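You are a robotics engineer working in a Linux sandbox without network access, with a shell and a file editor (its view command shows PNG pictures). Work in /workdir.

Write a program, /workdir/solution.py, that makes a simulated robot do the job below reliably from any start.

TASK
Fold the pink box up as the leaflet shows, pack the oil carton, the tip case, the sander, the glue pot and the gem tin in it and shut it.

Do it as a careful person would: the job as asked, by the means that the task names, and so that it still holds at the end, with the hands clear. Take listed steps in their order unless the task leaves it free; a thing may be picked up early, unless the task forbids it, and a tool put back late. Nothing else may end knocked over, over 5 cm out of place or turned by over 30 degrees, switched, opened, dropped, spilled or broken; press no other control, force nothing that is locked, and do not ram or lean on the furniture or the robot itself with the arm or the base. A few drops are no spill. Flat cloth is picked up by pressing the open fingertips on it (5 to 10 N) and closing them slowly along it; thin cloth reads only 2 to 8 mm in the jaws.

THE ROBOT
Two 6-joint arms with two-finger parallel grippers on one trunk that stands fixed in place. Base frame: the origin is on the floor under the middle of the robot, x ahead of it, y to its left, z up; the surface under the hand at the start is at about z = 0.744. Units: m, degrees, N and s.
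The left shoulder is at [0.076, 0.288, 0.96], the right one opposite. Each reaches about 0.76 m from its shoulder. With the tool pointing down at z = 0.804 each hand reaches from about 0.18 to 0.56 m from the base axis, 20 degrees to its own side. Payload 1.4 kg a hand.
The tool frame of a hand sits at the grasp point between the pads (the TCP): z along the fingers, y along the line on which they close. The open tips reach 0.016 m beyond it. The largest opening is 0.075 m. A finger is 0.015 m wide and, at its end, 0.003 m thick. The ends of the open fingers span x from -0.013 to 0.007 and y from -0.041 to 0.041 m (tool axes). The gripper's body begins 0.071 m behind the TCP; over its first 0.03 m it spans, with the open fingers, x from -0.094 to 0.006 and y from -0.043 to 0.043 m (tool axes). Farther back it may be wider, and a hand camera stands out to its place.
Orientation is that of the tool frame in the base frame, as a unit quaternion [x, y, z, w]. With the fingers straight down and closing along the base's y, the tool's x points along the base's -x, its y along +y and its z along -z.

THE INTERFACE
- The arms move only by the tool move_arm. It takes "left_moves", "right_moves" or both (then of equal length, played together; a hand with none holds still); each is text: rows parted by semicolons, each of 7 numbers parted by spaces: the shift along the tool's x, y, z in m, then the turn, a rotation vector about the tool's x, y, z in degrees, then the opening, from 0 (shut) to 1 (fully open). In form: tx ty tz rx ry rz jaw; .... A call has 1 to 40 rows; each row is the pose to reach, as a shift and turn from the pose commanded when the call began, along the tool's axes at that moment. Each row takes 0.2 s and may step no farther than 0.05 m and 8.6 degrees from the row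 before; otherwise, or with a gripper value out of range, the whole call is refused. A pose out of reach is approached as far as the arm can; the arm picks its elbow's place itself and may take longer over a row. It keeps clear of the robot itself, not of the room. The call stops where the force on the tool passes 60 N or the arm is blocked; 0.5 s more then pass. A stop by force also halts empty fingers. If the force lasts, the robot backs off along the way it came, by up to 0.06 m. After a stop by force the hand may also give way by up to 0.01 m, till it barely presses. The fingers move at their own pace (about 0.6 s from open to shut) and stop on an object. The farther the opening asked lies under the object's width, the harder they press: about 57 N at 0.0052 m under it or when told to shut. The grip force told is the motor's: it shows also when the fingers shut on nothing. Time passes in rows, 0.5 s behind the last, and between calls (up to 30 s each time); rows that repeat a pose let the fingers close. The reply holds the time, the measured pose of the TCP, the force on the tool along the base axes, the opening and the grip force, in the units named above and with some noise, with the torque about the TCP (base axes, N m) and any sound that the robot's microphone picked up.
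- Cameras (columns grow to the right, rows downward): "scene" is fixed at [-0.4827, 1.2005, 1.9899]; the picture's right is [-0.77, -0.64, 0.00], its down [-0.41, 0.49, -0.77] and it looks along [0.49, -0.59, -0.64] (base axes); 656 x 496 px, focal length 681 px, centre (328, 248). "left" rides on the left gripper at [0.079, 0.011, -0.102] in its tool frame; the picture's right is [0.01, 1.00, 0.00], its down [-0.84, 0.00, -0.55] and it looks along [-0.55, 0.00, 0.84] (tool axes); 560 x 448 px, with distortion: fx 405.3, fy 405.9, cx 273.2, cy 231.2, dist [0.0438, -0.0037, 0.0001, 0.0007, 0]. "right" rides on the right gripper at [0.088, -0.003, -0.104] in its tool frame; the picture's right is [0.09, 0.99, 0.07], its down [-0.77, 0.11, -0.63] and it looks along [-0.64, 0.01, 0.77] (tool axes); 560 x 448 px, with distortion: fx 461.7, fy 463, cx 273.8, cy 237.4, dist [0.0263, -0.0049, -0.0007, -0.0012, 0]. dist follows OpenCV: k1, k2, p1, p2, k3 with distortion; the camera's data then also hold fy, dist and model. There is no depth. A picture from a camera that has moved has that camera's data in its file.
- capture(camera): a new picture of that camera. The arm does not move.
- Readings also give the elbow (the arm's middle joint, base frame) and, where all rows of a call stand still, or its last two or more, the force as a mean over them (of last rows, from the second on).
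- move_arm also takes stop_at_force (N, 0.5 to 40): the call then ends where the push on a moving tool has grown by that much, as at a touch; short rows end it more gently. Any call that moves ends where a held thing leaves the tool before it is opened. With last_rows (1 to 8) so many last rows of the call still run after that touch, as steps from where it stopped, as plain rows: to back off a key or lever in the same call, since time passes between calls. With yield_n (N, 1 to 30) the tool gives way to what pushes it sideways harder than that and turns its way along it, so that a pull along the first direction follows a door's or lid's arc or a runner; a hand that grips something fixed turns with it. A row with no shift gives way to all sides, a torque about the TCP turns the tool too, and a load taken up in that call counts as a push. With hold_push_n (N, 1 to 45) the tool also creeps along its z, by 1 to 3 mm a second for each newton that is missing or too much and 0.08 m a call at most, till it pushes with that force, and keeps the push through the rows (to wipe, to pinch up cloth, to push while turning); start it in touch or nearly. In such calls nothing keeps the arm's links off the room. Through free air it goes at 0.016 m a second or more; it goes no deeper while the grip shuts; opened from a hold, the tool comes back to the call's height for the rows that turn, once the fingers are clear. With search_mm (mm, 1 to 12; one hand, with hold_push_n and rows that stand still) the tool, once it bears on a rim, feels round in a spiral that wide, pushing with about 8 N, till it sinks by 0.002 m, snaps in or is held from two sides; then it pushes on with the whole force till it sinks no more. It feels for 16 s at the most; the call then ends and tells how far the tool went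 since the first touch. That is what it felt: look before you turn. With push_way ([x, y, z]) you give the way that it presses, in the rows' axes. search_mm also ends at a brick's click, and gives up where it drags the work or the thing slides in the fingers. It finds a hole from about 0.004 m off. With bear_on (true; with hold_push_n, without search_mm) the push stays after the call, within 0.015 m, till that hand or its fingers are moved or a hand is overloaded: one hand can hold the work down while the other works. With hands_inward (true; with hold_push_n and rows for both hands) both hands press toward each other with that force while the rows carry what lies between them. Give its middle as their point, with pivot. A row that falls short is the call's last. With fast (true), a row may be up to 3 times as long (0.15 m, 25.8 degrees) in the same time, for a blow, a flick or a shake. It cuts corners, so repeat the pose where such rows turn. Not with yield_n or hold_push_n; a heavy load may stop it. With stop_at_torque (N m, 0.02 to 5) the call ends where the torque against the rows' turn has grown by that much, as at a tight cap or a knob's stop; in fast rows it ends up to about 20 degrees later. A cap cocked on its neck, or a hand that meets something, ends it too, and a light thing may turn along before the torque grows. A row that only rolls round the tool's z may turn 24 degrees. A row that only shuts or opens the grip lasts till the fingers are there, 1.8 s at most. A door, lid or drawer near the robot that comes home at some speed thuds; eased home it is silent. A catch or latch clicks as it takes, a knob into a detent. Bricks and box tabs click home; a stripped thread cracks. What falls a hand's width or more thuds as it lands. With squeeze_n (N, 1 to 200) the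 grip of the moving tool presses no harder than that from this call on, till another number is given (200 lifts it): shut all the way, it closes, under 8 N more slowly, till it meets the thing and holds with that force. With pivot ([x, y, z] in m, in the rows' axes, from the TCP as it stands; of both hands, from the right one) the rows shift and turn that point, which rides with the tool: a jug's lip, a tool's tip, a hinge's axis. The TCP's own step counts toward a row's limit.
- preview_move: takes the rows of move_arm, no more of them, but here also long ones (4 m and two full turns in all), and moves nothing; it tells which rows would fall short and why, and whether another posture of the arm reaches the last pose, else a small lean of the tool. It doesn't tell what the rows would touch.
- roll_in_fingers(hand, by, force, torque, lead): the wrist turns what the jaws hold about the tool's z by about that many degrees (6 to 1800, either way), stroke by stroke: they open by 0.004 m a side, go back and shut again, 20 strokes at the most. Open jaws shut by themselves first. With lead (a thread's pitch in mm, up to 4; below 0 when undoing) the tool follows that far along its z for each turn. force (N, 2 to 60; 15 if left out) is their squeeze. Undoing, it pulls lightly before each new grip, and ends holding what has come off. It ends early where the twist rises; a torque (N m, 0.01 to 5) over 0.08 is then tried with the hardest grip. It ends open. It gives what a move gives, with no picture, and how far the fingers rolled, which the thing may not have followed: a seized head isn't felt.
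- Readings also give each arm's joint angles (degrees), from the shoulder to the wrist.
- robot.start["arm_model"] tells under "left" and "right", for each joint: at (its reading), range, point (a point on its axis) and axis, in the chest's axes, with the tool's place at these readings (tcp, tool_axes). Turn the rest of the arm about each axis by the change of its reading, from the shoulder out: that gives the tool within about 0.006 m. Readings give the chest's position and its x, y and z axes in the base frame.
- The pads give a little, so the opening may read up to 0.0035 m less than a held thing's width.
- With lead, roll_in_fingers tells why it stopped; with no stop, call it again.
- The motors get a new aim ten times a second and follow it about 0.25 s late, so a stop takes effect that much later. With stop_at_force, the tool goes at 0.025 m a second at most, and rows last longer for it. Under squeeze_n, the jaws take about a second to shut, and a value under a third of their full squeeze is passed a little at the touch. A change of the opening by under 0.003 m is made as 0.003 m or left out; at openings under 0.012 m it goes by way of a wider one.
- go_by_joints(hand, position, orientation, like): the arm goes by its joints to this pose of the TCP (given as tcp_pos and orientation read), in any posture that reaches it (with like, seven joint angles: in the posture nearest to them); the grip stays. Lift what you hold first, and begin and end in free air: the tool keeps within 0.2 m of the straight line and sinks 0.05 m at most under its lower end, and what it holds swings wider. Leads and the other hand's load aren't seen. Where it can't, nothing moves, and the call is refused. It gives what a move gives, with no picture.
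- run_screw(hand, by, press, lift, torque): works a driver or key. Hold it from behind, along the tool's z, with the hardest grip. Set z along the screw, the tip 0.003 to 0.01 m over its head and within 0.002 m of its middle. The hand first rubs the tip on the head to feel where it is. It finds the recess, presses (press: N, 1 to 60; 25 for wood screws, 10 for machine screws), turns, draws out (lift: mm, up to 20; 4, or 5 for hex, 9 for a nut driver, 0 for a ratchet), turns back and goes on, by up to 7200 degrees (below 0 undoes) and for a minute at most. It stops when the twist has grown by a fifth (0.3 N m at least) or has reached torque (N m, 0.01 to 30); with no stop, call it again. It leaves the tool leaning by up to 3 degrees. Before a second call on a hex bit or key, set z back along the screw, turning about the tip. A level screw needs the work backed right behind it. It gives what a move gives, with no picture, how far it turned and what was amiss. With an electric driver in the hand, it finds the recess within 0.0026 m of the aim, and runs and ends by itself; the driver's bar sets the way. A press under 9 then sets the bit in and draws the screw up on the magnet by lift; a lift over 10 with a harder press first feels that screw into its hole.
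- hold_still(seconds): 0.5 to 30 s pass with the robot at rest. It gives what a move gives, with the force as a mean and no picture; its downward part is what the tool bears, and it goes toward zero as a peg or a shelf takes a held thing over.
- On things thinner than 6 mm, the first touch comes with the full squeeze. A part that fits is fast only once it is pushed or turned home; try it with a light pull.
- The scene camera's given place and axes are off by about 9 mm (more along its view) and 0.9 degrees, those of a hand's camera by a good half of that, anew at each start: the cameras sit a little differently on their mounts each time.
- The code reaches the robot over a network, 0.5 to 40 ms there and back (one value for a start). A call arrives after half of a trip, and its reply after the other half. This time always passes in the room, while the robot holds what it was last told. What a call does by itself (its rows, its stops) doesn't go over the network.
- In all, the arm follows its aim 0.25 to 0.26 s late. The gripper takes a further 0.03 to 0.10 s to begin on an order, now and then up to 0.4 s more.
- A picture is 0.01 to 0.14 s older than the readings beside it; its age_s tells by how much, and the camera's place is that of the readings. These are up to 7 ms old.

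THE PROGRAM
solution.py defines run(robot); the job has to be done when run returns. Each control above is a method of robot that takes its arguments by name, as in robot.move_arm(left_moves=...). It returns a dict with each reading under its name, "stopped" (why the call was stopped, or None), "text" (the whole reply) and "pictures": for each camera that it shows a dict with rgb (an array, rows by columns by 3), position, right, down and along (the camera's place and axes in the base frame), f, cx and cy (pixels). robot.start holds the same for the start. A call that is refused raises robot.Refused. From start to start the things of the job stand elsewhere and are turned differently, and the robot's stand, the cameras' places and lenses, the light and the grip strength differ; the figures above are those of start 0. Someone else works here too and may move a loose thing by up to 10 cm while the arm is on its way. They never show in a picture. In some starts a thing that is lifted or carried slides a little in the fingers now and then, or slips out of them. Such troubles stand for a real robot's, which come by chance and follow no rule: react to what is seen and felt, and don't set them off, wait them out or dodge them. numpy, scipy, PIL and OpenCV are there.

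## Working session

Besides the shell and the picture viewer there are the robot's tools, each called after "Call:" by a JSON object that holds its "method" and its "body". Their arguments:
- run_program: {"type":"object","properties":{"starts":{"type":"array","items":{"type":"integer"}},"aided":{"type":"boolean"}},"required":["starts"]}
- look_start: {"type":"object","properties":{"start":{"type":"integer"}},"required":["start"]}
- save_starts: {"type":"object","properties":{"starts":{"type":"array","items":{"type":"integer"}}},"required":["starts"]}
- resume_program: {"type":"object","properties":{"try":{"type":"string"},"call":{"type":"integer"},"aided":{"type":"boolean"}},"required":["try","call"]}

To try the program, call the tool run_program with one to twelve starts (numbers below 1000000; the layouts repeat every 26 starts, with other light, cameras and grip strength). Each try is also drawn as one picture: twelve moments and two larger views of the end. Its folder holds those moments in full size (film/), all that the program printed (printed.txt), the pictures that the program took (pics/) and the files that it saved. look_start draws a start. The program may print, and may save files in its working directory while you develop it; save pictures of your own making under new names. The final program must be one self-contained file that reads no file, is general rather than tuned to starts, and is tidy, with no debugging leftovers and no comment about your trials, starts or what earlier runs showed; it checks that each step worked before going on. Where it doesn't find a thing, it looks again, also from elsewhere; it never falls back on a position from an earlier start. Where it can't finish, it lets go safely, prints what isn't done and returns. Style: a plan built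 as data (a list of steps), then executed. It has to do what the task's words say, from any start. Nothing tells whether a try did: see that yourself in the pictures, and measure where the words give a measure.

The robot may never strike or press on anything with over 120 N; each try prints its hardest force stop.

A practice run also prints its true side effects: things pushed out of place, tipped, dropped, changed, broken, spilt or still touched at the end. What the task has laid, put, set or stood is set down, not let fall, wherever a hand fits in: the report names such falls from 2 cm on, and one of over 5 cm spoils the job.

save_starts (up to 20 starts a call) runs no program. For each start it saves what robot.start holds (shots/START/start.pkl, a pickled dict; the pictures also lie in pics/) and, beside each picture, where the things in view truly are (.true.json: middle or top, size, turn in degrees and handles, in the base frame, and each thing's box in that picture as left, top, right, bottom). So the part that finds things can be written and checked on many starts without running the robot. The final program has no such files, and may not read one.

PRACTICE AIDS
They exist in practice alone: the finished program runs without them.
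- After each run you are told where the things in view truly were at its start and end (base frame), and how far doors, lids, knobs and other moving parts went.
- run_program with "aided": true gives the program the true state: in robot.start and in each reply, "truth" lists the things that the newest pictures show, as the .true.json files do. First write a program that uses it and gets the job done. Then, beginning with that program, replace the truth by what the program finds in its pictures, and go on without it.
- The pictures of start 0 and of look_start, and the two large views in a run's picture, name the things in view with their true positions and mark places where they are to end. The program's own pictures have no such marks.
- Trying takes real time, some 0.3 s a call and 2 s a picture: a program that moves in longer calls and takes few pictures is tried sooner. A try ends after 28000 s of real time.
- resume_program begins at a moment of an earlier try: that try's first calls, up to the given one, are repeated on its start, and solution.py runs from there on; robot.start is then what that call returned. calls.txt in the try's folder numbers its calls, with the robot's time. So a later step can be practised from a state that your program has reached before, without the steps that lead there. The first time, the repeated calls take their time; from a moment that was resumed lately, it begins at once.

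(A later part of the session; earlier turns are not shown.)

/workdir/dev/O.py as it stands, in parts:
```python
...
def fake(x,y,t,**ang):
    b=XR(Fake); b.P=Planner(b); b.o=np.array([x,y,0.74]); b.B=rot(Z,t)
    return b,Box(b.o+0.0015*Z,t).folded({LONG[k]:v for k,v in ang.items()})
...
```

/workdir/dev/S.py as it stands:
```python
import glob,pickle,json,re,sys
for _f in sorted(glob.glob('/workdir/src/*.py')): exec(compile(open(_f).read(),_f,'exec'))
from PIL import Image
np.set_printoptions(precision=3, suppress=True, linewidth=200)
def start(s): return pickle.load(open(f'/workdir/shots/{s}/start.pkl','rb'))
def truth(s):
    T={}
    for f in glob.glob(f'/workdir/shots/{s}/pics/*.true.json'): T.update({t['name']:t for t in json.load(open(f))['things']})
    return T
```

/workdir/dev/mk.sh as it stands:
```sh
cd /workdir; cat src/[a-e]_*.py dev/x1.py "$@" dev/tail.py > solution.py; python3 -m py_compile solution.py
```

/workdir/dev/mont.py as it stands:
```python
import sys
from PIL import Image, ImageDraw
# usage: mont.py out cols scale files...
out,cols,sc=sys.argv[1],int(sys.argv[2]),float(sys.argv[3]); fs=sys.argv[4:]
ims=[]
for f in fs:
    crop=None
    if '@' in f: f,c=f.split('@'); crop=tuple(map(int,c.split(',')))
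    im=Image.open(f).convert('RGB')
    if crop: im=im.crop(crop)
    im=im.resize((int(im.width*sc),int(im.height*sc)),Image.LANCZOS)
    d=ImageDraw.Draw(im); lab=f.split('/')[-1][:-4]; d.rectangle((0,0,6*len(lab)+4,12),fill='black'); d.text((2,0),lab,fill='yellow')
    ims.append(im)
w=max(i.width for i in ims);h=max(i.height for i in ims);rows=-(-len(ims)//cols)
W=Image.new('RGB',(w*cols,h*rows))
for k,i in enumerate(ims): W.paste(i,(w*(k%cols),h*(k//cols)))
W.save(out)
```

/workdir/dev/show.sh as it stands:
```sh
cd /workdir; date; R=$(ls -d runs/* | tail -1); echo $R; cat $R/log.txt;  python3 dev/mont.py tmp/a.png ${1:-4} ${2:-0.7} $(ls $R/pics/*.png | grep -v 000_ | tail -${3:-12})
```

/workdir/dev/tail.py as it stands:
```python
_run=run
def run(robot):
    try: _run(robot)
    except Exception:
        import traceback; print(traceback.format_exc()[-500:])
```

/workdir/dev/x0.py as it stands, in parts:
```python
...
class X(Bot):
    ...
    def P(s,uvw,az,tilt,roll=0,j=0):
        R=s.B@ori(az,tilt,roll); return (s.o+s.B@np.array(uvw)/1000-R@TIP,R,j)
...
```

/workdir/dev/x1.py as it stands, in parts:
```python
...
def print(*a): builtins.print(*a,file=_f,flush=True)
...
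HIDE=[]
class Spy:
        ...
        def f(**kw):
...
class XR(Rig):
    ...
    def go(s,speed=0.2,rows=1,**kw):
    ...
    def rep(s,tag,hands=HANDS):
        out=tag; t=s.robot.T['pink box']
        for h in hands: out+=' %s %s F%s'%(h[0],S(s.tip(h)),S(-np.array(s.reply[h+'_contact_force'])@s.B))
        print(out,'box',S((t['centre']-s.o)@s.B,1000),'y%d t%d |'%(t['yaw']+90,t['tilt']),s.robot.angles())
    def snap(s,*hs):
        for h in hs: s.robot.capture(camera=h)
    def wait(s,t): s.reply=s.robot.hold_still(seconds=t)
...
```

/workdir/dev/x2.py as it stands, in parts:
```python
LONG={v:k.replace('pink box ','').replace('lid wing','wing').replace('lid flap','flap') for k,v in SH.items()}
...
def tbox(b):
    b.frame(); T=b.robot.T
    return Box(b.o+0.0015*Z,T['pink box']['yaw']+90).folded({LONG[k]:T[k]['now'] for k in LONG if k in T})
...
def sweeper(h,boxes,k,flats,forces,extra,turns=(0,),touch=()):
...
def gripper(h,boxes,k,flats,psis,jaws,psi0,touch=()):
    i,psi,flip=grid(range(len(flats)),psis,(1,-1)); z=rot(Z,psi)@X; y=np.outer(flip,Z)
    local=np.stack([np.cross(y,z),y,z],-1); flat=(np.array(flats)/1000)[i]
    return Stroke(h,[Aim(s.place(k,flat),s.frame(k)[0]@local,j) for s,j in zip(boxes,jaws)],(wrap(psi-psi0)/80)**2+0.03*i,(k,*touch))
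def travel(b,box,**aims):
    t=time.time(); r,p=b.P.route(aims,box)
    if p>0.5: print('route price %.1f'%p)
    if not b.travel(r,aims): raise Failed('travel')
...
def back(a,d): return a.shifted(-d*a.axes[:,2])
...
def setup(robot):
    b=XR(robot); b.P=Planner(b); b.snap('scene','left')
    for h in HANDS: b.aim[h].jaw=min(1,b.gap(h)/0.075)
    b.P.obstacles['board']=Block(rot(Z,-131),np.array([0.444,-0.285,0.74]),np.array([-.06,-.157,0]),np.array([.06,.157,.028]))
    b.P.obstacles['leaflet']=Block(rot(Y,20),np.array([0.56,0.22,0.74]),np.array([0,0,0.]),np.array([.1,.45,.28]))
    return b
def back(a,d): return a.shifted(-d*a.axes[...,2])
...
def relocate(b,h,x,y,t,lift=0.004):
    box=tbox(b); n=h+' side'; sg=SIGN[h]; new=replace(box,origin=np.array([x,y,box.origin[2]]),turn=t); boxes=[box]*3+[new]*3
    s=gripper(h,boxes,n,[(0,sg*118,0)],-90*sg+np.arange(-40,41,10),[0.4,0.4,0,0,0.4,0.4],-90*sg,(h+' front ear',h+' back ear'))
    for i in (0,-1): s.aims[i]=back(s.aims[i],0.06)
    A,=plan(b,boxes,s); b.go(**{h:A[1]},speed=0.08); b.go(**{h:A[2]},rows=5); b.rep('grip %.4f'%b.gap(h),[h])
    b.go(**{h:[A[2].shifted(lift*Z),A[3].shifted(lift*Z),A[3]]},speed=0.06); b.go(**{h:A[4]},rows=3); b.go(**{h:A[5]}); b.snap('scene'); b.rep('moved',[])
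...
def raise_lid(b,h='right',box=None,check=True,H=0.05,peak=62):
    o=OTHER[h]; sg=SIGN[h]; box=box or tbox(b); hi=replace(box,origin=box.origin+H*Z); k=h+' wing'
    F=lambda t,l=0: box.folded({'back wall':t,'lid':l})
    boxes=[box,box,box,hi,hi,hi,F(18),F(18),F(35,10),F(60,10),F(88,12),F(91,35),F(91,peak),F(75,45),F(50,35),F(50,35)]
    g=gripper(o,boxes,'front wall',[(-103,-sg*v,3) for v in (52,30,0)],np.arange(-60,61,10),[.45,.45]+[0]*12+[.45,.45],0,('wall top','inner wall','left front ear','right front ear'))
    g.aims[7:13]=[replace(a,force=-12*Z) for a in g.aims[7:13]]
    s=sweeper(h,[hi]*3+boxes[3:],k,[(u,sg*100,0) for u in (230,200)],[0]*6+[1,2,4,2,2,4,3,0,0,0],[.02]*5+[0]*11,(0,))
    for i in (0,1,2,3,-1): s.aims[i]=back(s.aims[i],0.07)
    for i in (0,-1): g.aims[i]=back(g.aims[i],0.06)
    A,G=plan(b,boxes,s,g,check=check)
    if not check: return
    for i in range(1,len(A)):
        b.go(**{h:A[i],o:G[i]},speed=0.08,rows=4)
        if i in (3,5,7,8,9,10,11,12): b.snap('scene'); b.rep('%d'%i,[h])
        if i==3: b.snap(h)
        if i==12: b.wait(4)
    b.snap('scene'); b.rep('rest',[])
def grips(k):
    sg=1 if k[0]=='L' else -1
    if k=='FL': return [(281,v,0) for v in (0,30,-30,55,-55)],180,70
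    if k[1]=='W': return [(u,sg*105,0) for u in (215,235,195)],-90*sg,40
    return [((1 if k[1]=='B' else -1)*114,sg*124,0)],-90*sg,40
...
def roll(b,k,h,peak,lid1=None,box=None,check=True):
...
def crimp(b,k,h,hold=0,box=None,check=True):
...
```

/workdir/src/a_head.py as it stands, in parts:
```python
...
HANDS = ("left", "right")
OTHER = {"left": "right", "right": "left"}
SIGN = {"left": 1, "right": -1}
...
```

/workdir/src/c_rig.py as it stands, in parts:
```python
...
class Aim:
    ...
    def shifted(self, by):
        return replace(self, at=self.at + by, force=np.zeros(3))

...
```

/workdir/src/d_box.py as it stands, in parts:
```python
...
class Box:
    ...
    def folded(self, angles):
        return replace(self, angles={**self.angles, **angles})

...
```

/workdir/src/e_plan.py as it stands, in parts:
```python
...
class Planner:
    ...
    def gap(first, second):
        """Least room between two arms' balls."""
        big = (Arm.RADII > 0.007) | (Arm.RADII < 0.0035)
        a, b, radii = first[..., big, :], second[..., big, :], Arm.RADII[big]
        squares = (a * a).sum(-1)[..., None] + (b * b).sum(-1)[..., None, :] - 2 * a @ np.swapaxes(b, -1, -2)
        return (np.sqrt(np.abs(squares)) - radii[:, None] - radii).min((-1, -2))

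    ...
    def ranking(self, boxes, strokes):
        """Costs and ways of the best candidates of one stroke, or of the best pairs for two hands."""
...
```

```bash
cd /workdir && cat tmp/o2.py | head -20; cat > tmp/o3.py <<'EOF'
exec(open('/workdir/dev/O.py').read())
LIM=100
F=dict(LS=90,RS=90,LFE=90,RFE=90,LBE=90,RBE=90,FW=90,WT=90,IW=90)
for x,y,t in ((.34,.13,0),(.37,.1,0),(.37,.1,-20),(.36,.15,-30),(.4,.1,0),(.36,.05,0),(.36,.1,20)):
    b,box=fake(x,y,t,**F); builtins.print(x,y,t,end=' ')
    raise_lid(b,box=box,check=False,H=0.07)
EOF
python3 tmp/o3.py
```

```text
exec(open('/workdir/dev/O.py').read())
def T(tag,f,*a,**k):
    builtins.print(tag,end=' ')
    try: f(*a,**k,check=False)
    except Failed: pass
for x,y,t in [(.40,.055,0)]:
    b,box=fake(x,y,t,LS=86,RS=86)
    for k in ('LFE','LBE','RFE','RBE'):
        h=HANDS[k[0]=='R']; T(k,roll,b,k,h,65,box=box); T(k,crimp,b,k,h,box=box.folded({LONG[k]:38})); box=box.folded({LONG[k]:92})
0.34 0.13 0 plan 4.37 (1.5s) r at 219,-162,53 z 0.2,0.9,-0.4 x -1.0,0.1,-0.2 l at -73,52,28 z 0.0,-0.5,-0.9 x -0.0,-0.9,0.5
    right room 29 J0 @6 clear 7 ball0 @11 body 52 @12
    left room 24 J3 @1 clear -6 ball26 @12 body 51 @3
    gap 142 @12
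0.37 0.1 0 plan 4.37 (1.5s) r at 219,-162,53 z 0.2,0.9,-0.4 x -1.0,0.1,-0.2 l at -74,52,28 z 0.0,-0.5,-0.9 x -0.0,-0.9,0.5
    right room 11 J0 @6 clear 7 ball0 @11 body 71 @14
    left room 22 J6 @1 clear -6 ball26 @12 body 71 @3
    gap 142 @12
0.37 0.1 -20 plan 4.45 (1.9s) r at 220,-158,61 z 0.4,0.7,-0.5 x -0.8,0.6,0.1 l at -74,52,28 z -0.2,-0.5,-0.9 x -0.3,-0.8,0.5
    right room 24 J3 @12 clear 6 ball9 @9 body 30 @12
    left room 40 J4 @0 clear -6 ball26 @12 body 82 @1
    gap 141 @12
0.36 0.15 -30 plan 4.52 (1.7s) r at 253,-163,48 z 0.2,0.9,-0.3 x -1.0,0.1,-0.2 l at -74,52,28 z -0.2,-0.4,-0.9 x -0.4,-0.8,0.5
    right room 19 J5 @0 clear 4 ball10 @5 body 23 @12
    left room 27 J4 @0 clear -6 ball26 @12 body 77 @1
    gap 145 @12
0.4 0.1 0 plan 4.72 (1.9s) r at 198,-155,57 z 0.5,0.8,-0.4 x -0.9,0.4,-0.2 l at -74,52,28 z 0.0,-0.5,-0.9 x -0.0,-0.9,0.5
    right room 34 J3 @12 clear 4 ball9 @14 body 71 @9
    left room 23 J6 @1 clear -6 ball26 @12 body 89 @1
    gap 141 @12
0.36 0.05 0 plan 4.41 (1.5s) r at 219,-162,53 z 0.2,0.9,-0.4 x -1.0,0.1,-0.2 l at -74,52,28 z 0.0,-0.5,-0.9 x -0.0,-0.9,0.5
    right room 22 J0 @6 clear 7 ball0 @11 body 72 @12
    left room 8 J6 @1 clear -6 ball26 @12 body 57 @3
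    gap 142 @12
0.36 0.1 20 plan 9.05 (1.7s) r at 168,-155,57 z 0.2,0.9,-0.4 x -1.0,0.1,-0.2 l at -74,52,28 z 0.1,-0.2,-1.0 x -0.3,0.9,-0.2
    right room 8 J0 @6 clear 4 ball9 @14 body 70 @10
    left room 42 J3 @1 clear -18 ball27 @12 body 39 @0
    gap 90 @12
```

```bash
cd /workdir && sed -i 's/\[.02\]\*5+\[0\]\*11/[.035]*5+[.03]+[0]*10/' dev/x2.py && cat > dev/e27.py <<'EOF'
HIDE+=['LS','RS','LFE','RFE','FW','WT','IW']
def run(robot):
    b=setup(robot); raise_lid(b,H=0.07,peak=54)
EOF
bash dev/mk.sh dev/x2.py dev/e27.py
```

```text
(no output)
```

Call:
{"method": "resume_program", "body": {"try": "061_start15", "call": 267, "aided": true}}

```text
start 15: the program ran to its end; ended at 439 s after 30 calls; force stops 0; side effects: none; picture: runs/062_start15/film.png
truly, at the start (base frame, m): pink box middle [0.407, 0.054, 0.741], turned -92.0 degrees; oil carton middle [0.534, -0.373, 0.757], turned 80.0 degrees; pink box inside top [0.409, 0.054, 0.742], turned -92.0 degrees; tip case middle [0.472, -0.321, 0.756], turned 96.0 degrees; sander middle [0.426, -0.288, 0.757], turned 80.0 degrees; glue pot middle [0.368, -0.253, 0.757], turned 171.0 degrees; gem tin middle [0.367, -0.18, 0.758], turned -13.0 degrees; pink box wall top middle [0.279, 0.059, 0.741], turned to -0.0 degrees (shut 90.0, open 0.0); pink box inner wall middle [0.252, 0.06, 0.741], turned to 0.0 degrees (shut 90.0, open 0.0); pink box front wall middle [0.307, 0.058, 0.741], turned to -0.0 degrees (shut 90.0, open 0.0); pink box right front ear middle [0.301, -0.063, 0.741], turned to -0.0 degrees (shut 90.0, open 0.0); kit goods board middle [0.444, -0.285, 0.744], turned -131.0 degrees; pink box right side middle [0.403, -0.066, 0.741], turned to 0.0 degrees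 (shut 90.0, open 0.0); pink box left front ear middle [0.309, 0.178, 0.741], turned to -0.0 degrees (shut 90.0, open 0.0); pink box left side middle [0.412, 0.175, 0.741], turned to 0.0 degrees (shut 90.0, open 0.0); pink box back wall middle [0.508, 0.051, 0.741], turned to -0.0 degrees (shut 90.0, open 0.0)
truly, at the end (base frame, m): pink box middle [0.342, 0.127, 0.741], turned -91.0 degrees; pink box inside top [0.344, 0.127, 0.742], turned -91.0 degrees; tip case middle [0.472, -0.321, 0.756], turned 96.0 degrees; sander middle [0.426, -0.288, 0.757], turned 80.0 degrees; glue pot middle [0.368, -0.253, 0.757], turned 171.0 degrees; gem tin middle [0.367, -0.18, 0.758], turned -13.0 degrees; pink box left front ear middle [0.27, 0.196, 0.764], turned to 89.6 degrees (shut 90.0, open 0.0); pink box right lid wing middle [0.468, 0.015, 0.848], turned to 1.5 degrees (shut 90.0, open 0.0); pink box wall top middle [0.269, 0.129, 0.789], turned to 90.7 degrees (shut 90.0, open 0.0); pink box left side middle [0.344, 0.223, 0.765], turned to 91.1 degrees (shut 90.0, open 0.0); pink box front wall middle [0.265, 0.129, 0.765], turned to 89.4 degrees (shut 90.0, open 0.0); pink box inner wall middle [0.273, 0.129, 0.765], turned to 88.4 degrees (shut 90.0, open 0.0); pink box lid flap middle [0.492, 0.125, 0.933], turned to -0.0 degrees (shut 90.0, open 0.0); pink box left back ear middle [0.417, 0.195, 0.764], turned to 89.7 degrees (shut 90.0, open 0.0); pink box lid middle [0.47, 0.125, 0.845], turned to 29.2 degrees (shut 90.0, open 0.0); pink box right back ear middle [0.413, 0.056, 0.765], turned to 93.3 degrees (shut 90.0, open 0.0)
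truly, parts that move: pink box wall top turns from 90 (shut) to 0 (open) degrees: -0 at the start, -0 to 94.2 on the way, 90.7 at the end; pink box inner wall turns from 90 (shut) to 0 (open) degrees: 0 at the start, 0 to 105.7 on the way, 88.4 at the end; pink box front wall turns from 90 (shut) to 0 (open) degrees: -0 at the start, -0 to 91.2 on the way, 89.4 at the end; pink box right front ear turns from 90 (shut) to 0 (open) degrees: -0 at the start, -0 to 98.7 on the way, 89.6 at the end; pink box right side turns from 90 (shut) to 0 (open) degrees: 0 at the start, 0 to 89.8 on the way, 89.7 at the end; pink box left front ear turns from 90 (shut) to 0 (open) degrees: -0 at the start, -0 to 105.6 on the way, 89.6 at the end; pink box left side turns from 90 (shut) to 0 (open) degrees: 0 at the start, 0 to 91.1 on the way, 91.1 at the end; pink box back wall turns from 90 (shut) to 0 (open) degrees: -0 at the start, -0.5 to 90.6 on the way, 46.4 at the end
```

```bash
cd /workdir && bash dev/show.sh 4 0.6 8
```

```text
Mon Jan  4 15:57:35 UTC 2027
runs/062_start15
plan 4.27 (1.9s) r at 220,-159,43 z 0.1,0.8,-0.5 x -1.0,0.1,-0.1 l at -74,52,28 z 0.0,-0.5,-0.9 x -0.0,-0.9,0.5
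3 r 221,-157,48 F-0,-1,-1 box -3,0,62 y1 t2 | LBE=89 LID=-2
5 r 232,-104,13 F-4,0,3 box -2,2,62 y1 t3 | LBE=89 LID=-2
7 r 234,-103,28 F8,3,1 box 8,1,0 y2 t0 | LBE=89 RBE=93 LID=8 RW=4
8 r 200,-104,87 F7,3,1 box 8,2,0 y2 t0 | LBE=89 RBE=93 LID=10 RW=6
9 r 154,-106,133 F-1,2,2 box 9,2,0 y2 t0 | LBE=89 RBE=93 LID=10 RW=5
10 r 68,-101,155 F-12,-1,3 box 7,1,0 y1 t1 | RBE=93 LID=13 RW=4
11 r 10,-104,133 F-9,-3,2 box 6,0,1 y1 t1 | LBE=91 RBE=93 LID=46 RW=3
12 r -5,-103,117 F-2,1,-3 box 6,0,0 y1 t0 | LBE=91 RBE=93 BW=91 LID=57 RW=3
rest box 5,-1,0 y-1 t0 | LBE=90 RBE=93 LID=29
```

View /workdir/tmp/a.png

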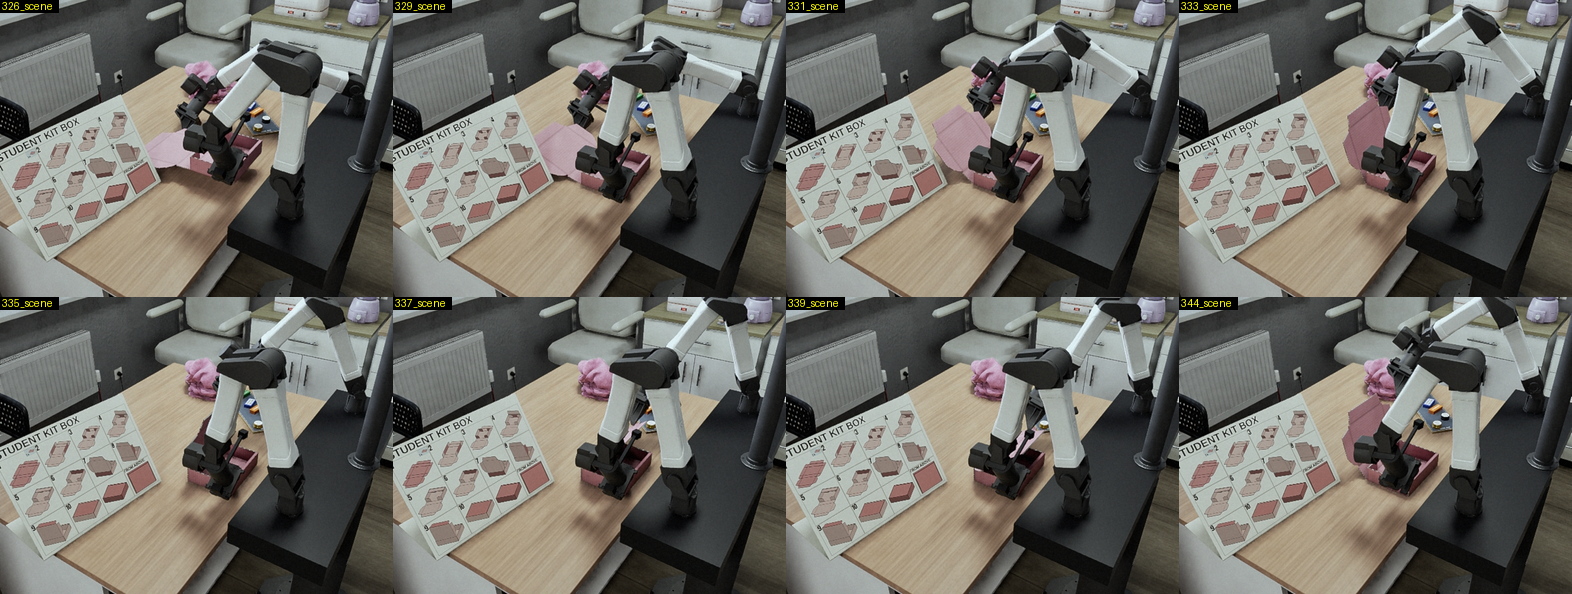

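```bash
cd /workdir
tail -1 runs/062_start15/calls.txt; cat > tmp/o3.py <<'EOF'
exec(open('/workdir/dev/O.py').read())
LIM=100
F=dict(LS=90,RS=90,LFE=90,RFE=90,LBE=90,RBE=90,FW=90,WT=90,IW=90)
def T(tag,f,*a,**k):
    builtins.print(tag,end=' ')
    try: f(*a,**k,check=False)
    except Failed: pass
for x,y,t,bw,l in ((.342,.127,0,46,29),(.342,.127,0,52,38)):
    b,box=fake(x,y,t,**F,BW=bw,LID=l); builtins.print(x,y,t,bw,l)
    for k in ('RW','LW','FL'):
        h=HANDS[k[0]=='R']; T(k,roll,b,k,h,70,box=box); T(k,crimp,b,k,h,box=box.folded({LONG[k]:40})); box=box.folded({LONG[k]:90})
EOF
python3 tmp/o3.py
```

```text
297 439.4 s capture
0.342 0.127 0 46 29
RW plan 0.02 (1.7s) r at 134,-105,123 z -0.0,1.0,-0.2 x -0.3,-0.2,-1.0 l at -40,30,3 z 0.0,0.0,-1.0 x -1.0,0.0,0.0
RW plan 0.02 (1.8s) r at 147,-120,120 z -0.0,1.0,-0.2 x -0.3,-0.2,-1.0 l at 0,0,3 z 0.0,0.0,-1.0 x -0.5,-0.9,0.0
LW plan 43.47 (1.7s) l at 128,105,104 z -0.2,-0.8,-0.6 x -0.2,0.6,-0.7 r at -40,-30,3 z 0.1,0.2,-1.0 x -1.0,0.0,-0.1
    left room -13 J4 @0 clear -1 ball10 @2 body 78 @3
    right room 40 J4 @0 clear 15 ball6 @1 body 36 @1
    gap 61 @6
LW plan 15.82 (1.6s) l at 142,125,100 z -0.2,-0.8,-0.6 x 0.2,-0.6,0.7 r at 0,-60,3 z 0.0,0.0,-1.0 x -0.5,-0.9,0.0
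    left room -5 J4 @0 clear 22 ball22 @6 body 77 @10
    right room 16 J4 @0 clear 23 ball19 @1 body 73 @0
    gap 69 @7
FL plan 8.91 (1.5s) l at 151,-55,187 z -0.1,-0.9,-0.3 x -0.2,0.3,-0.9 r at 40,-60,3 z 0.5,-0.2,-0.9 x -0.0,-1.0,0.2
    left room 6 J4 @0 clear -18 ball37 @1 body 75 @1
    right room 25 J0 @0 clear 26 ball31 @1 body 40 @0
    gap 30 @6
FL plan 2.89 (1.5s) l at 170,-30,205 z -0.1,-0.9,-0.3 x -0.2,0.3,-0.9 r at 0,-60,3 z 0.0,0.0,-1.0 x -0.0,-1.0,0.0
    left room 3 J4 @0 clear 1 ball35 @6 body 76 @6
    right room 18 J4 @0 clear 26 ball2 @1 body 61 @0
    gap 39 @6
0.342 0.127 0 52 38
RW plan 0.02 (1.9s) r at 106,-105,130 z 0.0,1.0,-0.2 x 0.0,-0.2,-1.0 l at -40,60,3 z 0.1,0.2,-1.0 x -1.0,0.0,-0.1
RW plan 0.02 (1.7s) r at 120,-120,130 z 0.0,1.0,-0.2 x 0.0,-0.2,-1.0 l at -40,30,3 z -0.1,0.2,-1.0 x -0.5,-0.9,-0.1
LW plan 0.55 (1.6s) l at 106,105,150 z 0.0,-0.8,-0.6 x 0.0,0.6,-0.8 r at -40,-30,3 z 0.1,0.2,-1.0 x -1.0,0.0,-0.1
LW plan 0.20 (1.7s) l at 120,124,110 z 0.0,-0.9,-0.5 x -0.0,-0.5,0.9 r at -40,-30,3 z 0.0,0.0,-1.0 x -0.9,-0.5,0.0
FL plan 0.57 (1.6s) l at 106,30,196 z 0.0,-0.5,-0.9 x -0.0,-0.9,0.5 r at 0,60,3 z 0.3,0.5,-0.8 x -0.9,0.5,-0.0
FL plan 0.07 (1.7s) l at 120,0,211 z 0.0,-0.3,-0.9 x -0.0,-0.9,0.3 r at 0,-30,3 z 0.2,0.0,-1.0 x -0.0,-1.0,-0.0
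```

```bash
cd /workdir && cat > tmp/o3.py <<'EOF'
exec(open('/workdir/dev/O.py').read())
F=dict(LS=90,RS=90,LFE=90,RFE=90,LBE=90,RBE=90,FW=90,WT=90,IW=90)
def plan(b,boxes,*ss,check=True):
    builtins.print('%.1f'%b.P.ranking(boxes,ss)[0][0],end=' ',flush=True); raise Failed
def T(tag,f,*a,**k):
    try: f(*a,**k,check=False)
    except Failed: pass
import sys
C=[(.34,.06,0,46,29),(.34,0,0,46,29),(.31,.13,0,46,29),(.34,.13,20,46,29),(.34,.13,35,46,29),(.31,.13,20,46,29),(.34,.2,20,46,29),(.34,.2,0,46,50),(.34,.2,20,46,50),(.38,.13,0,46,50),(.38,.2,20,46,50),(.42,.13,10,46,50)]
for x,y,t,bw,l in C[int(sys.argv[1])::2]:
    b,box=fake(x,y,t,**F,BW=bw,LID=l); builtins.print(x,y,t,bw,l,end=': ')
    for k in ('RW','LW','FL'):
        h=HANDS[k[0]=='R']; builtins.print(k,end=' '); T(k,roll,b,k,h,70,box=box); T(k,crimp,b,k,h,box=box.folded({LONG[k]:40})); box=box.folded({LONG[k]:90})
    builtins.print()
EOF
export OMP_NUM_THREADS=1; python3 tmp/o3.py 0 > tmp/a.txt & python3 tmp/o3.py 1 > tmp/b.txt; wait; cat tmp/a.txt tmp/b.txt
```

```text
0.34 0.06 0 46 29: RW 0.1 0.0 LW 4.6 0.3 FL 2.7 0.9 
0.31 0.13 0 46 29: RW 0.0 0.0 LW 18.2 1.2 FL 4.4 1.5 
0.34 0.13 35 46 29: RW 389.6 360.1 LW 0.6 0.1 FL 0.2 0.1 
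0.34 0.2 20 46 29: RW 1.7 0.6 LW 4.2 0.3 FL 1.1 0.7 
0.34 0.2 20 46 50: RW 0.0 0.0 LW 7.0 0.1 FL 3.1 0.0 
0.38 0.2 20 46 50: RW 4.0 1.1 LW 0.3 0.1 FL 0.8 0.1 
0.34 0 0 46 29: RW 0.1 0.1 LW 0.1 0.1 FL 1.9 0.6 
0.34 0.13 20 46 29: RW 107.8 78.3 LW 0.2 0.1 FL 0.5 0.3 
0.31 0.13 20 46 29: RW 59.3 35.3 LW 0.2 0.1 FL 0.8 0.2 
0.34 0.2 0 46 50: RW 0.1 0.0 LW 24.8 0.3 FL 0.9 0.1 
0.38 0.13 0 46 50: RW 0.0 0.0 LW 0.3 0.2 FL 0.4 0.0 
0.42 0.13 10 46 50: RW 0.0 0.0 LW 0.2 0.1 FL 0.3 0.1 
```

```bash
cd /workdir
cat >> dev/x2.py <<'EOF'
def raise_lid(b,h='right',box=None,check=True,H=0.07):
    o=OTHER[h]; sg=SIGN[h]; box=box or tbox(b); hi=replace(box,origin=box.origin+H*Z); k=h+' wing'
    F=lambda t,l=0: box.folded({'back wall':t,'lid':l})
    boxes=[box,box,box,hi,hi,hi,F(18),F(18),F(35,10),F(60,10),F(88,12),F(91,40),F(91,40),F(91,40),F(91,65),F(91,87),F(91,60),F(70,52),F(45,45),F(45,45)]
    g=gripper(o,boxes,'front wall',[(-103,-sg*v,3) for v in (52,30,0)],np.arange(-60,61,10),[.45,.45]+[0]*10+[.45]*8,0,('wall top','inner wall','left front ear','right front ear'))
    g.aims[7:12]=[replace(a,force=-12*Z) for a in g.aims[7:12]]
    s=sweeper(h,[hi]*3+boxes[3:],k,[(u,sg*100,0) for u in (230,200)],[0]*6+[1,2,4,2,2,3,2,2,2,2,0,0,0,0],[.035]*5+[.03]+[0]*14,(0,))
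    for i in (0,1,2,3,-1): s.aims[i]=back(s.aims[i],0.07)
    g.aims[0]=back(g.aims[0],0.06); g.aims[13]=back(g.aims[13],0.04); g.aims[14:]=[g.aims[13].shifted(-sg*0.1*b.B[:,1])]*6
    A,G=plan(b,boxes,s,g,check=check)
    if not check: return
    for i in range(1,len(A)):
        b.go(**{h:A[i],o:G[i]},speed=0.08,rows=4)
        if i in (5,11,13,15): b.snap('scene'); b.rep('%d'%i,[h])
        if i==15: b.wait(4)
    b.snap('scene',o); b.rep('rest',[])
def look(b):
    b.snap('scene','left','right')
EOF
cat > dev/e27.py <<'EOF'
HIDE+=['LS','RS','LFE','RFE','FW','WT','IW','LBE','RBE']
def over(b):
    travel(b,tbox(b),left=b.A([-130,30,190],0,0),right=b.A([0,-250,150],70,20)); b.snap('left','scene'); b.rep('over',[])
def run(robot):
    b=setup(robot); relocate(b,'left',0.375,0.12,0); raise_lid(b)
    for k in ('RW','LW','FL'):
        h=HANDS[k[0]=='R']; over(b); roll(b,k,h,70); crimp(b,k,h,0)
    over(b)
EOF
bash dev/mk.sh dev/x2.py dev/e27.py; cat > tmp/o3.py <<'EOF'
exec(open('/workdir/dev/O.py').read())
F=dict(LS=90,RS=90,LFE=90,RFE=90,LBE=90,RBE=90,FW=90,WT=90,IW=90)
b,box=fake(.38,.12,0,**F); raise_lid(b,box=box,check=False)
EOF
python3 tmp/o3.py
```

```text
plan 2.76 (2.0s) r at 190,-158,43 z 0.1,0.8,-0.5 x -1.0,0.1,-0.1 l at -74,52,28 z 0.0,-0.2,-1.0 x -0.0,-1.0,0.2
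    right room 14 J0 @6 clear 5 ball9 @9 body 69 @18
    left room 15 J6 @1 clear 0 ball38 @11 body 79 @1
    gap 118 @11
```

Call:
{"method": "resume_program", "body": {"try": "061_start15", "call": 259, "aided": true}}

```text
start 15: the program ran to its end; ended at 451 s after 39 calls; force stops 0; side effects: starter box flap is still touched; picture: runs/063_start15/film.png
truly, at the start (base frame, m): pink box middle [0.407, 0.054, 0.741], turned -92.0 degrees; oil carton middle [0.534, -0.373, 0.757], turned 80.0 degrees; pink box inside top [0.409, 0.054, 0.742], turned -92.0 degrees; tip case middle [0.472, -0.321, 0.756], turned 96.0 degrees; sander middle [0.426, -0.288, 0.757], turned 80.0 degrees; glue pot middle [0.368, -0.253, 0.757], turned 171.0 degrees; gem tin middle [0.367, -0.18, 0.758], turned -13.0 degrees; pink box wall top middle [0.279, 0.059, 0.741], turned to -0.0 degrees (shut 90.0, open 0.0); pink box inner wall middle [0.252, 0.06, 0.741], turned to 0.0 degrees (shut 90.0, open 0.0); pink box front wall middle [0.307, 0.058, 0.741], turned to -0.0 degrees (shut 90.0, open 0.0); pink box right front ear middle [0.301, -0.063, 0.741], turned to -0.0 degrees (shut 90.0, open 0.0); kit goods board middle [0.444, -0.285, 0.744], turned -131.0 degrees; pink box right side middle [0.403, -0.066, 0.741], turned to 0.0 degrees (shut 90.0, open 0.0); pink box left front ear middle [0.309, 0.178, 0.741], turned to -0.0 degrees (shut 90.0, open 0.0); pink box left side middle [0.412, 0.175, 0.741], turned to 0.0 degrees (shut 90.0, open 0.0); pink box back wall middle [0.508, 0.051, 0.741], turned to -0.0 degrees (shut 90.0, open 0.0)
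truly, at the end (base frame, m): pink box middle [0.301, 0.211, 0.741], turned -138.0 degrees; pink box inside top [0.302, 0.209, 0.742], turned -138.0 degrees; tip case middle [0.472, -0.321, 0.756], turned 96.0 degrees; sander middle [0.426, -0.288, 0.757], turned 80.0 degrees; glue pot middle [0.368, -0.253, 0.757], turned 171.0 degrees; gem tin middle [0.367, -0.18, 0.758], turned -13.0 degrees; pink box lid flap middle [0.391, 0.109, 0.94], turned to 0.0 degrees (shut 90.0, open 0.0); pink box wall top middle [0.252, 0.266, 0.789], turned to 90.0 degrees (shut 90.0, open 0.0); pink box lid middle [0.38, 0.123, 0.85], turned to 23.3 degrees (shut 90.0, open 0.0); pink box front wall middle [0.25, 0.268, 0.765], turned to 89.4 degrees (shut 90.0, open 0.0); pink box right lid wing middle [0.297, 0.049, 0.854], turned to 1.5 degrees (shut 90.0, open 0.0); pink box inner wall middle [0.255, 0.263, 0.765], turned to 89.2 degrees (shut 90.0, open 0.0); pink box left lid wing middle [0.463, 0.195, 0.853], turned to -1.4 degrees (shut 90.0, open 0.0); pink box left side middle [0.373, 0.275, 0.765], turned to 89.4 degrees (shut 90.0, open 0.0); pink box right side middle [0.229, 0.146, 0.765], turned to 89.7 degrees (shut 90.0, open 0.0); pink box right back ear middle [0.297, 0.111, 0.765], turned to 93.1 degrees (shut 90.0, open 0.0)
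truly, parts that move: pink box wall top turns from 90 (shut) to 0 (open) degrees: -0 at the start, -0 to 94.2 on the way, 90 at the end; pink box inner wall turns from 90 (shut) to 0 (open) degrees: 0 at the start, 0 to 105.7 on the way, 89.2 at the end; pink box front wall turns from 90 (shut) to 0 (open) degrees: -0 at the start, -0 to 91.2 on the way, 89.4 at the end; pink box right front ear turns from 90 (shut) to 0 (open) degrees: -0 at the start, -0 to 98.7 on the way, 89.6 at the end; pink box right side turns from 90 (shut) to 0 (open) degrees: 0 at the start, 0 to 89.8 on the way, 89.7 at the end; pink box left front ear turns from 90 (shut) to 0 (open) degrees: -0 at the start, -0 to 105.6 on the way, 89.6 at the end; pink box left side turns from 90 (shut) to 0 (open) degrees: 0 at the start, 0 to 89.8 on the way, 89.4 at the end; pink box back wall turns from 90 (shut) to 0 (open) degrees: -0 at the start, -0.5 to 44.5 on the way, 43.4 at the end
```

```bash
cd /workdir && bash dev/show.sh 4 0.6 12
```

```text
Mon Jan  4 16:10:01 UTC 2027
runs/063_start15
plan 0.00 (0.0s) l at -0,97,23 z 0.0,-0.0,-1.0 x -1.0,-0.1,-0.0
grip 0.0022 l -2,96,23 F2,-2,-1 box 1,3,2 y6 t0 | 
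moved box -118,63,2 y1 t1 | 
plan 3.05 (2.3s) r at 197,-155,42 z 0.5,0.8,-0.4 x -0.9,0.4,-0.2 l at -74,52,28 z 0.0,-0.3,-0.9 x 0.0,-0.9,0.3
5 r 230,-102,17 F-3,-1,3 box -4,1,68 y2 t3 | 
11 r 10,-104,129 F-3,-1,-1 box 5,3,1 y3 t1 | LID=47 RW=5
13 r 9,-102,132 F1,1,1 box -56,72,0 y-47 t0 | LID=20
15 r -35,-106,48 F-1,0,-4 box -60,74,0 y-48 t0 | BW=41 LID=19
rest box -55,77,0 y-43 t0 | LID=19
  !! left hand out of reach, approached as far as the arm can: row 14 (row 14: the arm would meet the robot's body; short by 0.005 m and 5.0 degrees)
S[k[0]=='R']; over(b); roll(b,k,h,70); crimp(b,k,h,0)
                        ~~~~^^^
  File "solution.py", line 803, in over
    travel(b,tbox(b),left=b.A([-130,30,190],0,0),right=b.A([0,-250,150],70,20)); b.snap('left','scene'); b.rep('over',[])
    ~~~~~~^^^^^^^^^^^^^^^^^^^^^^^^^^^^^^^^^^^^^^^^^^^^^^^^^^^^^^^^^^^^^^^^^^^^^
  File "solution.py", line 608, in travel
    if not b.travel(r,aims): raise Failed('travel')
                             ^^^^^^^^^^^^^^^^^^^^^^
<run_path>.Failed: travel
```

```bash
cd /workdir
cat >> dev/x2.py <<'EOF'
def raise_lid(b,h='right',box=None,check=True,H=0.09):
    o=OTHER[h]; sg=SIGN[h]; box=box or tbox(b); k=h+' wing'
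    F=lambda t,l=0,w=0,z=0: replace(box.folded({'back wall':t,'lid':l,k:w}),origin=box.origin+z*Z); hi=F(0,z=H)
    boxes=[box,box,box,hi,hi,hi,F(20,5,z=H/2),F(40,8),F(65,8),F(91,12),F(91,30),F(75,60),F(55,88),F(50,52),F(50,48,35),F(50,48,70),F(50,48,42),F(50,48,42),F(50,48,42)]
    g=gripper(o,boxes,'front wall',[(-103,-sg*v,3) for v in (52,30,0)],np.arange(-60,61,10),[.45,.45]+[0]*15+[.45]*2,0,('wall top','inner wall','left front ear','right front ear'))
    g.aims[7:17]=[replace(a,force=-8*Z) for a in g.aims[7:17]]
    s=gripper(h,[hi]*3+boxes[3:],k,grips('RW')[0],90+np.arange(-40,41,10),[.9]*5+[0]*12+[.4]*2,90,('lid',))
    for i in (0,1,2,3,-1): s.aims[i]=back(s.aims[i],0.06)
    for i in (0,-1): g.aims[i]=back(g.aims[i],0.06)
    A,G=plan(b,boxes,s,g,check=check)
    if not check: return
    for i in range(1,len(A)):
        b.go(**{h:A[i],o:G[i]},speed=0.08,rows=4)
        if i in (4,5,7,9,10,12,15): b.snap('scene'); b.rep('%d g%.1f'%(i,1000*b.gap(h)),[h])
        if i in (10,12,15): b.wait(4)
    b.snap('scene',o); b.rep('rest',[])
EOF
cat > tmp/o3.py <<'EOF'
exec(open('/workdir/dev/O.py').read())
LIM=1000
F=dict(LS=90,RS=90,LFE=90,RFE=90,LBE=90,RBE=90,FW=90,WT=90,IW=90)
for p in ((.38,.12,0),(.41,.12,0),(.40,.15,8),(.40,.08,-10)):
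    b,box=fake(*p,**F); raise_lid(b,box=box,check=False)
EOF
python3 tmp/o3.py
```

```text
plan 93.99 (0.8s) r at 235,-165,91 z 0.0,1.0,0.0 x -1.0,0.0,0.0 l at -74,52,28 z 0.0,-0.5,-0.9 x -0.0,-0.9,0.5
    right room -28 J0 @4 clear 16 ball37 @18 body 45 @18
    left room 28 J6 @1 clear -1 ball21 @3 body 81 @6
    gap 107 @15
plan 97.42 (0.8s) r at 215,-165,91 z 0.0,1.0,0.0 x -1.0,0.0,0.0 l at -73,52,28 z 0.0,-0.5,-0.9 x -0.0,-0.9,0.5
    right room -35 J0 @4 clear -4 ball37 @18 body 69 @18
    left room 28 J6 @1 clear -1 ball21 @3 body 87 @1
    gap 107 @15
plan 117.08 (0.9s) r at 195,-165,91 z -0.1,1.0,0.0 x -1.0,-0.1,0.0 l at -74,52,28 z 0.1,-0.5,-0.9 x 0.1,-0.9,0.5
    right room -55 J0 @4 clear -24 ball37 @18 body 71 @10
    left room 23 J6 @1 clear -1 ball21 @3 body 75 @6
    gap 110 @15
plan 47.12 (0.8s) r at 205,-164,91 z 0.0,1.0,0.0 x -1.0,0.0,0.0 l at -73,52,28 z -0.1,-0.3,-0.9 x -0.2,-0.9,0.3
    right room -13 J4 @18 clear -2 ball37 @15 body 18 @18
    left room 27 J6 @1 clear -2 ball38 @10 body 88 @1
    gap 86 @15
```

```bash
cd /workdir && python3 - <<'EOF'
s=open('dev/x2.py').read()
i=s.index("def raise_lid(b,h='right',box=None,check=True,H=0.07):")
s=s[:i]+'''def wallhold(o,box,n,N=8):
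    g=gripper(o,[box]*n,'front wall',[(-103,SIGN[o]*v,3) for v in (52,30,0)],np.arange(-60,61,10),[.45,.45]+[0]*(n-2),0,('wall top','inner wall','left front ear','right front ear'))
    g.aims[3:]=[replace(a,force=-N*Z) for a in g.aims[3:]]; g.aims[0]=back(g.aims[0],0.06); return g
def work(b,k,h,rows,wall=True,box=None,check=True):
    o=OTHER[h]; box=box or tbox(b); n=LONG[k]; boxes=[box]*3+[box.folded({LONG[a]:v for a,v in r.items() if a in LONG}) for r in rows]; boxes+=[boxes[-1]]*2; flats,p0,dp=grips(k)
    s=gripper(h,boxes,n,flats,p0+np.arange(-dp,dp+1,10),[.6,.6]+[0]*(len(rows)+1)+[.4,.4],p0,('lid',))
    for i in (0,-1): s.aims[i]=back(s.aims[i],0.055)
    A,H=plan(b,boxes,s,wallhold(o,box,len(boxes)),check=check)
    if not check: return
    b.go(**{o:H[1:4]},speed=0.08,rows=4); b.snap(h); b.go(**{h:A[1]},speed=0.08); b.go(**{h:A[2]},rows=4); b.rep('grip %.4f'%b.gap(h),[h])
    for a,r in zip(A[3:],rows):
        b.go(**{h:a},speed=0.06,rows=4)
        if 'wait' in r: b.wait(r['wait']); b.snap('scene'); b.rep(str(r),[h])
    b.go(**{h:A[-2]},rows=3); b.go(**{h:A[-1]}); b.go(**{o:H[2::-1]},speed=0.08,rows=3); b.snap('scene'); b.rep('rest',[])
def over(b):
    travel(b,tbox(b),left=b.A([-90,30,210],0,0),right=b.A([0,-250,150],70,20)); b.snap('left','scene'); b.rep('over',[])
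'''
open('dev/x2.py','w').write(s)
EOF
cat > dev/e27.py <<'EOF'
HIDE+=['LS','RS','LFE','RFE','FW','WT','IW','LBE','RBE']
RW=[dict(BW=55,LID=40),dict(BW=55,LID=65),dict(BW=52,LID=88,wait=4),dict(BW=50,LID=50),dict(BW=50,LID=48,RW=35),dict(BW=50,LID=48,RW=70,wait=3),dict(BW=50,LID=48,RW=42)]
def run(robot):
    b=setup(robot); relocate(b,'left',0.38,0.12,0); over(b); work(b,'RW','right',RW); crimp(b,'RW','right',0)
    for k in ('LW','FL'):
        over(b); roll(b,k,'left',70); crimp(b,k,'left',0)
    over(b)
EOF
cat > tmp/o3.py <<'EOF'
exec(open('/workdir/dev/O.py').read()); exec(open('/workdir/dev/e27.py').read())
LIM=1000
F=dict(LS=90,RS=90,LFE=90,RFE=90,LBE=90,RBE=90,FW=90,WT=90,IW=90)
for p in ((.38,.12,0),(.41,.12,0)):
    b,box=fake(*p,**F,BW=46,LID=29); work(b,'RW','right',RW,box=box,check=False)
EOF
python3 tmp/o3.py; bash dev/mk.sh dev/x2.py dev/e27.py
```

```text
plan 0.35 (0.5s) r at 134,-105,123 z -0.1,0.9,-0.3 x -0.2,-0.3,-0.9 l at -74,30,28 z 0.0,-0.3,-0.9 x -0.0,-0.9,0.3
plan 0.31 (0.5s) r at 139,-105,142 z -0.0,1.0,-0.2 x -0.3,-0.2,-1.0 l at -73,30,28 z 0.0,-0.3,-0.9 x -0.0,-0.9,0.3
```

Call:
{"method": "resume_program", "body": {"try": "062_start15", "call": 297, "aided": true}}

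```text
start 15: the program ran to its end; ended at 627 s after 116 calls; force stops 0; side effects: none; picture: runs/064_start15/film.png
truly, at the start (base frame, m): pink box middle [0.407, 0.054, 0.741], turned -92.0 degrees; oil carton middle [0.534, -0.373, 0.757], turned 80.0 degrees; pink box inside top [0.409, 0.054, 0.742], turned -92.0 degrees; tip case middle [0.472, -0.321, 0.756], turned 96.0 degrees; sander middle [0.426, -0.288, 0.757], turned 80.0 degrees; glue pot middle [0.368, -0.253, 0.757], turned 171.0 degrees; gem tin middle [0.367, -0.18, 0.758], turned -13.0 degrees; pink box wall top middle [0.279, 0.059, 0.741], turned to -0.0 degrees (shut 90.0, open 0.0); pink box inner wall middle [0.252, 0.06, 0.741], turned to 0.0 degrees (shut 90.0, open 0.0); pink box front wall middle [0.307, 0.058, 0.741], turned to -0.0 degrees (shut 90.0, open 0.0); pink box right front ear middle [0.301, -0.063, 0.741], turned to -0.0 degrees (shut 90.0, open 0.0); kit goods board middle [0.444, -0.285, 0.744], turned -131.0 degrees; pink box right side middle [0.403, -0.066, 0.741], turned to 0.0 degrees (shut 90.0, open 0.0); pink box left front ear middle [0.309, 0.178, 0.741], turned to -0.0 degrees (shut 90.0, open 0.0); pink box left side middle [0.412, 0.175, 0.741], turned to 0.0 degrees (shut 90.0, open 0.0); pink box back wall middle [0.508, 0.051, 0.741], turned to -0.0 degrees (shut 90.0, open 0.0)
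truly, at the end (base frame, m): pink box middle [0.384, 0.12, 0.741], turned -91.0 degrees; oil carton middle [0.534, -0.373, 0.757], turned 80.0 degrees; pink box inside top [0.386, 0.12, 0.742], turned -91.0 degrees; tip case middle [0.472, -0.321, 0.756], turned 96.0 degrees; sander middle [0.426, -0.288, 0.757], turned 80.0 degrees; glue pot middle [0.368, -0.253, 0.757], turned 171.0 degrees; gem tin middle [0.367, -0.18, 0.758], turned -13.0 degrees; pink box wall top middle [0.31, 0.121, 0.789], turned to 88.3 degrees (shut 90.0, open 0.0); pink box right lid wing middle [0.498, 0.012, 0.843], turned to 37.8 degrees (shut 90.0, open 0.0); pink box front wall middle [0.307, 0.121, 0.765], turned to 89.4 degrees (shut 90.0, open 0.0); pink box inner wall middle [0.314, 0.121, 0.765], turned to 90.8 degrees (shut 90.0, open 0.0); pink box right side middle [0.383, 0.023, 0.765], turned to 89.7 degrees (shut 90.0, open 0.0); pink box lid flap middle [0.511, 0.118, 0.926], turned to 35.6 degrees (shut 90.0, open 0.0); kit goods board middle [0.444, -0.285, 0.744], turned -131.0 degrees; pink box left side middle [0.385, 0.216, 0.765], turned to 91.0 degrees (shut 90.0, open 0.0); pink box right back ear middle [0.455, 0.049, 0.765], turned to 93.3 degrees (shut 90.0, open 0.0)
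truly, parts that move: pink box wall top turns from 90 (shut) to 0 (open) degrees: -0 at the start, -0 to 92.7 on the way, 88.3 at the end; pink box inner wall turns from 90 (shut) to 0 (open) degrees: 0 at the start, 0 to 91.1 on the way, 90.8 at the end; pink box front wall turns from 90 (shut) to 0 (open) degrees: -0 at the start, -0 to 90.3 on the way, 89.4 at the end; pink box right front ear turns from 90 (shut) to 0 (open) degrees: -0 at the start, -0 to 89.6 on the way, 89.6 at the end; pink box right side turns from 90 (shut) to 0 (open) degrees: 0 at the start, 0 to 89.7 on the way, 89.7 at the end; pink box left front ear turns from 90 (shut) to 0 (open) degrees: -0 at the start, -0 to 89.7 on the way, 89.6 at the end; pink box left side turns from 90 (shut) to 0 (open) degrees: 0 at the start, 0 to 91.1 on the way, 91 at the end; pink box back wall turns from 90 (shut) to 0 (open) degrees: -0 at the start, -0 to 60.6 on the way, 33.3 at the end
```

```bash
cd /workdir && bash dev/show.sh 5 0.55 20
```

```text
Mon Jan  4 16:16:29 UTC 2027
runs/064_start15
plan 0.00 (0.0s) l at 0,96,23 z 0.0,0.0,-1.0 x -1.0,0.0,-0.0
grip 0.0022 l -1,97,22 F5,-3,-3 box 1,2,1 y0 t0 | BW=46 LID=29
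moved box 40,-3,1 y1 t0 | BW=46 LID=29
over box 0,0,1 y1 t0 | 
plan 0.32 (0.5s) r at 133,-105,123 z -0.1,0.9,-0.3 x -0.2,-0.3,-0.9 l at -74,30,28 z 0.0,-0.2,-1.0 x -0.0,1.0,-0.2
grip 0.0022 r 128,-105,125 F0,0,-1 box 1,-1,1 y2 t0 | LID=30 RW=2
  !! the left forearm leant on something, up to 5 N
{'BW': 52, 'LID': 88, 'wait': 4} r 31,-105,98 F1,1,-2 box 1,-1,1 y2 t0 | BW=61 LID=80 FL=-16
{'BW': 50, 'LID': 48, 'RW': 70, 'wait': 3} r 77,-94,126 F1,1,-0 box 1,-1,1 y2 t0 | BW=58 LID=42 RW=70 FL=2
rest box -0,-1,1 y2 t0 | LID=43 RW=38 FL=2
plan 0.02 (1.4s) r at 119,-120,129 z -0.0,1.0,-0.2 x 0.0,-0.2,-1.0 l at -40,-30,3 z 0.2,0.0,-1.0 x -1.0,0.0,-0.2
push r 96,-98,134 F-10,1,5 box -1,2,1 y3 t0 | BW=57 LID=47 RW=40
push r 99,-85,138 F3,5,-2 box -1,3,1 y3 t0 | BW=58 LID=46 RW=38 FL=-4
push r 101,-66,144 F1,5,-2 box -1,3,1 y3 t0 | BW=58 LID=46 RW=38 FL=-4
pinch 0.0000 r 97,-67,136 F2,0,-0 box -1,3,1 y3 t0 | BW=52 LID=46 RW=38 FL=-3
rest box -1,3,1 y3 t0 | BW=50 LID=45 RW=38 FL=-3
over box 0,0,1 y3 t0 | LID=45 RW=38 FL=-3
plan 0.28 (2.0s) l at 98,105,148 z 0.1,-0.8,-0.6 x 0.0,0.6,-0.8 r at -0,-60,3 z -0.1,0.2,-1.0 x 0.5,-0.9,-0.2
rolled 0.0019 l 90,95,155 F-1,-1,1 box 0,0,1 y3 t0 | BW=44 LID=50 LW=69 FL=-3
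rest box 0,0,1 y3 t0 | BW=46 LID=45 LW=38 RW=38
plan 0.20 (1.7s) l at 125,124,106 z 0.1,-0.9,-0.5 x 0.0,-0.5,0.9 r at -40,-30,3 z 0.0,0.0,-1.0 x -1.0,0.0,0.0
push l 107,100,112 F-10,-9,4 box -0,-1,1 y2 t0 | BW=51 LID=45 LW=39
push l 105,87,114 F-5,-5,2 box 2,-3,1 y1 t0 | LID=48 LW=38 FL=-3
push l 110,68,120 F-11,-8,3 box 4,-5,1 y-1 t0 | LID=48 LW=38 FL=-3
pinch 0.0000 l 106,67,114 F-6,-4,3 box 4,-5,1 y-1 t0 | LID=46 LW=38 FL=-3
rest box 3,-5,1 y-1 t0 | LID=45 LW=38 RW=38
over box 0,0,1 y-1 t0 | LID=45 LW=38 RW=38 FL=-3
plan 0.26 (2.1s) l at 95,55,194 z 0.0,-0.5,-0.9 x -0.0,-0.9,0.5 r at 0,-30,3 z 0.0,0.3,-0.9 x 0.5,-0.8,-0.3
rolled 0.0022 l 83,55,184 F1,0,-3 box 0,0,1 y-1 t0 | BW=42 LID=55 LW=38 FL=65
rest box 0,0,1 y-1 t0 | BW=49 LID=45 RW=38 FL=36
plan 0.09 (2.0s) l at 113,-0,210 z 0.1,-0.3,-0.9 x -0.0,-0.9,0.3 r at 40,-60,3 z 0.5,0.0,-0.9 x -0.0,-1.0,-0.0
push l 92,6,181 F-9,2,-5 box 0,0,1 y-1 t0 | BW=46 LID=58 RW=38 FL=36
push l 86,7,168 F-3,0,-4 box 0,0,1 y-1 t0 | BW=37 LID=72 RW=38 FL=36
push l 85,8,149 F2,1,-4 box 0,0,1 y-1 t0 | BW=18 LID=95 RW=38 FL=36
pinch 0.0000 l 94,5,150 F-3,-0,-2 box 0,0,1 y-1 t0 | BW=10 LID=93 RW=38 FL=36
rest box 0,0,1 y-1 t0 | BW=33 LID=49 RW=38 FL=36
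over box 0,0,1 y-1 t0 | RW=38 FL=36
```

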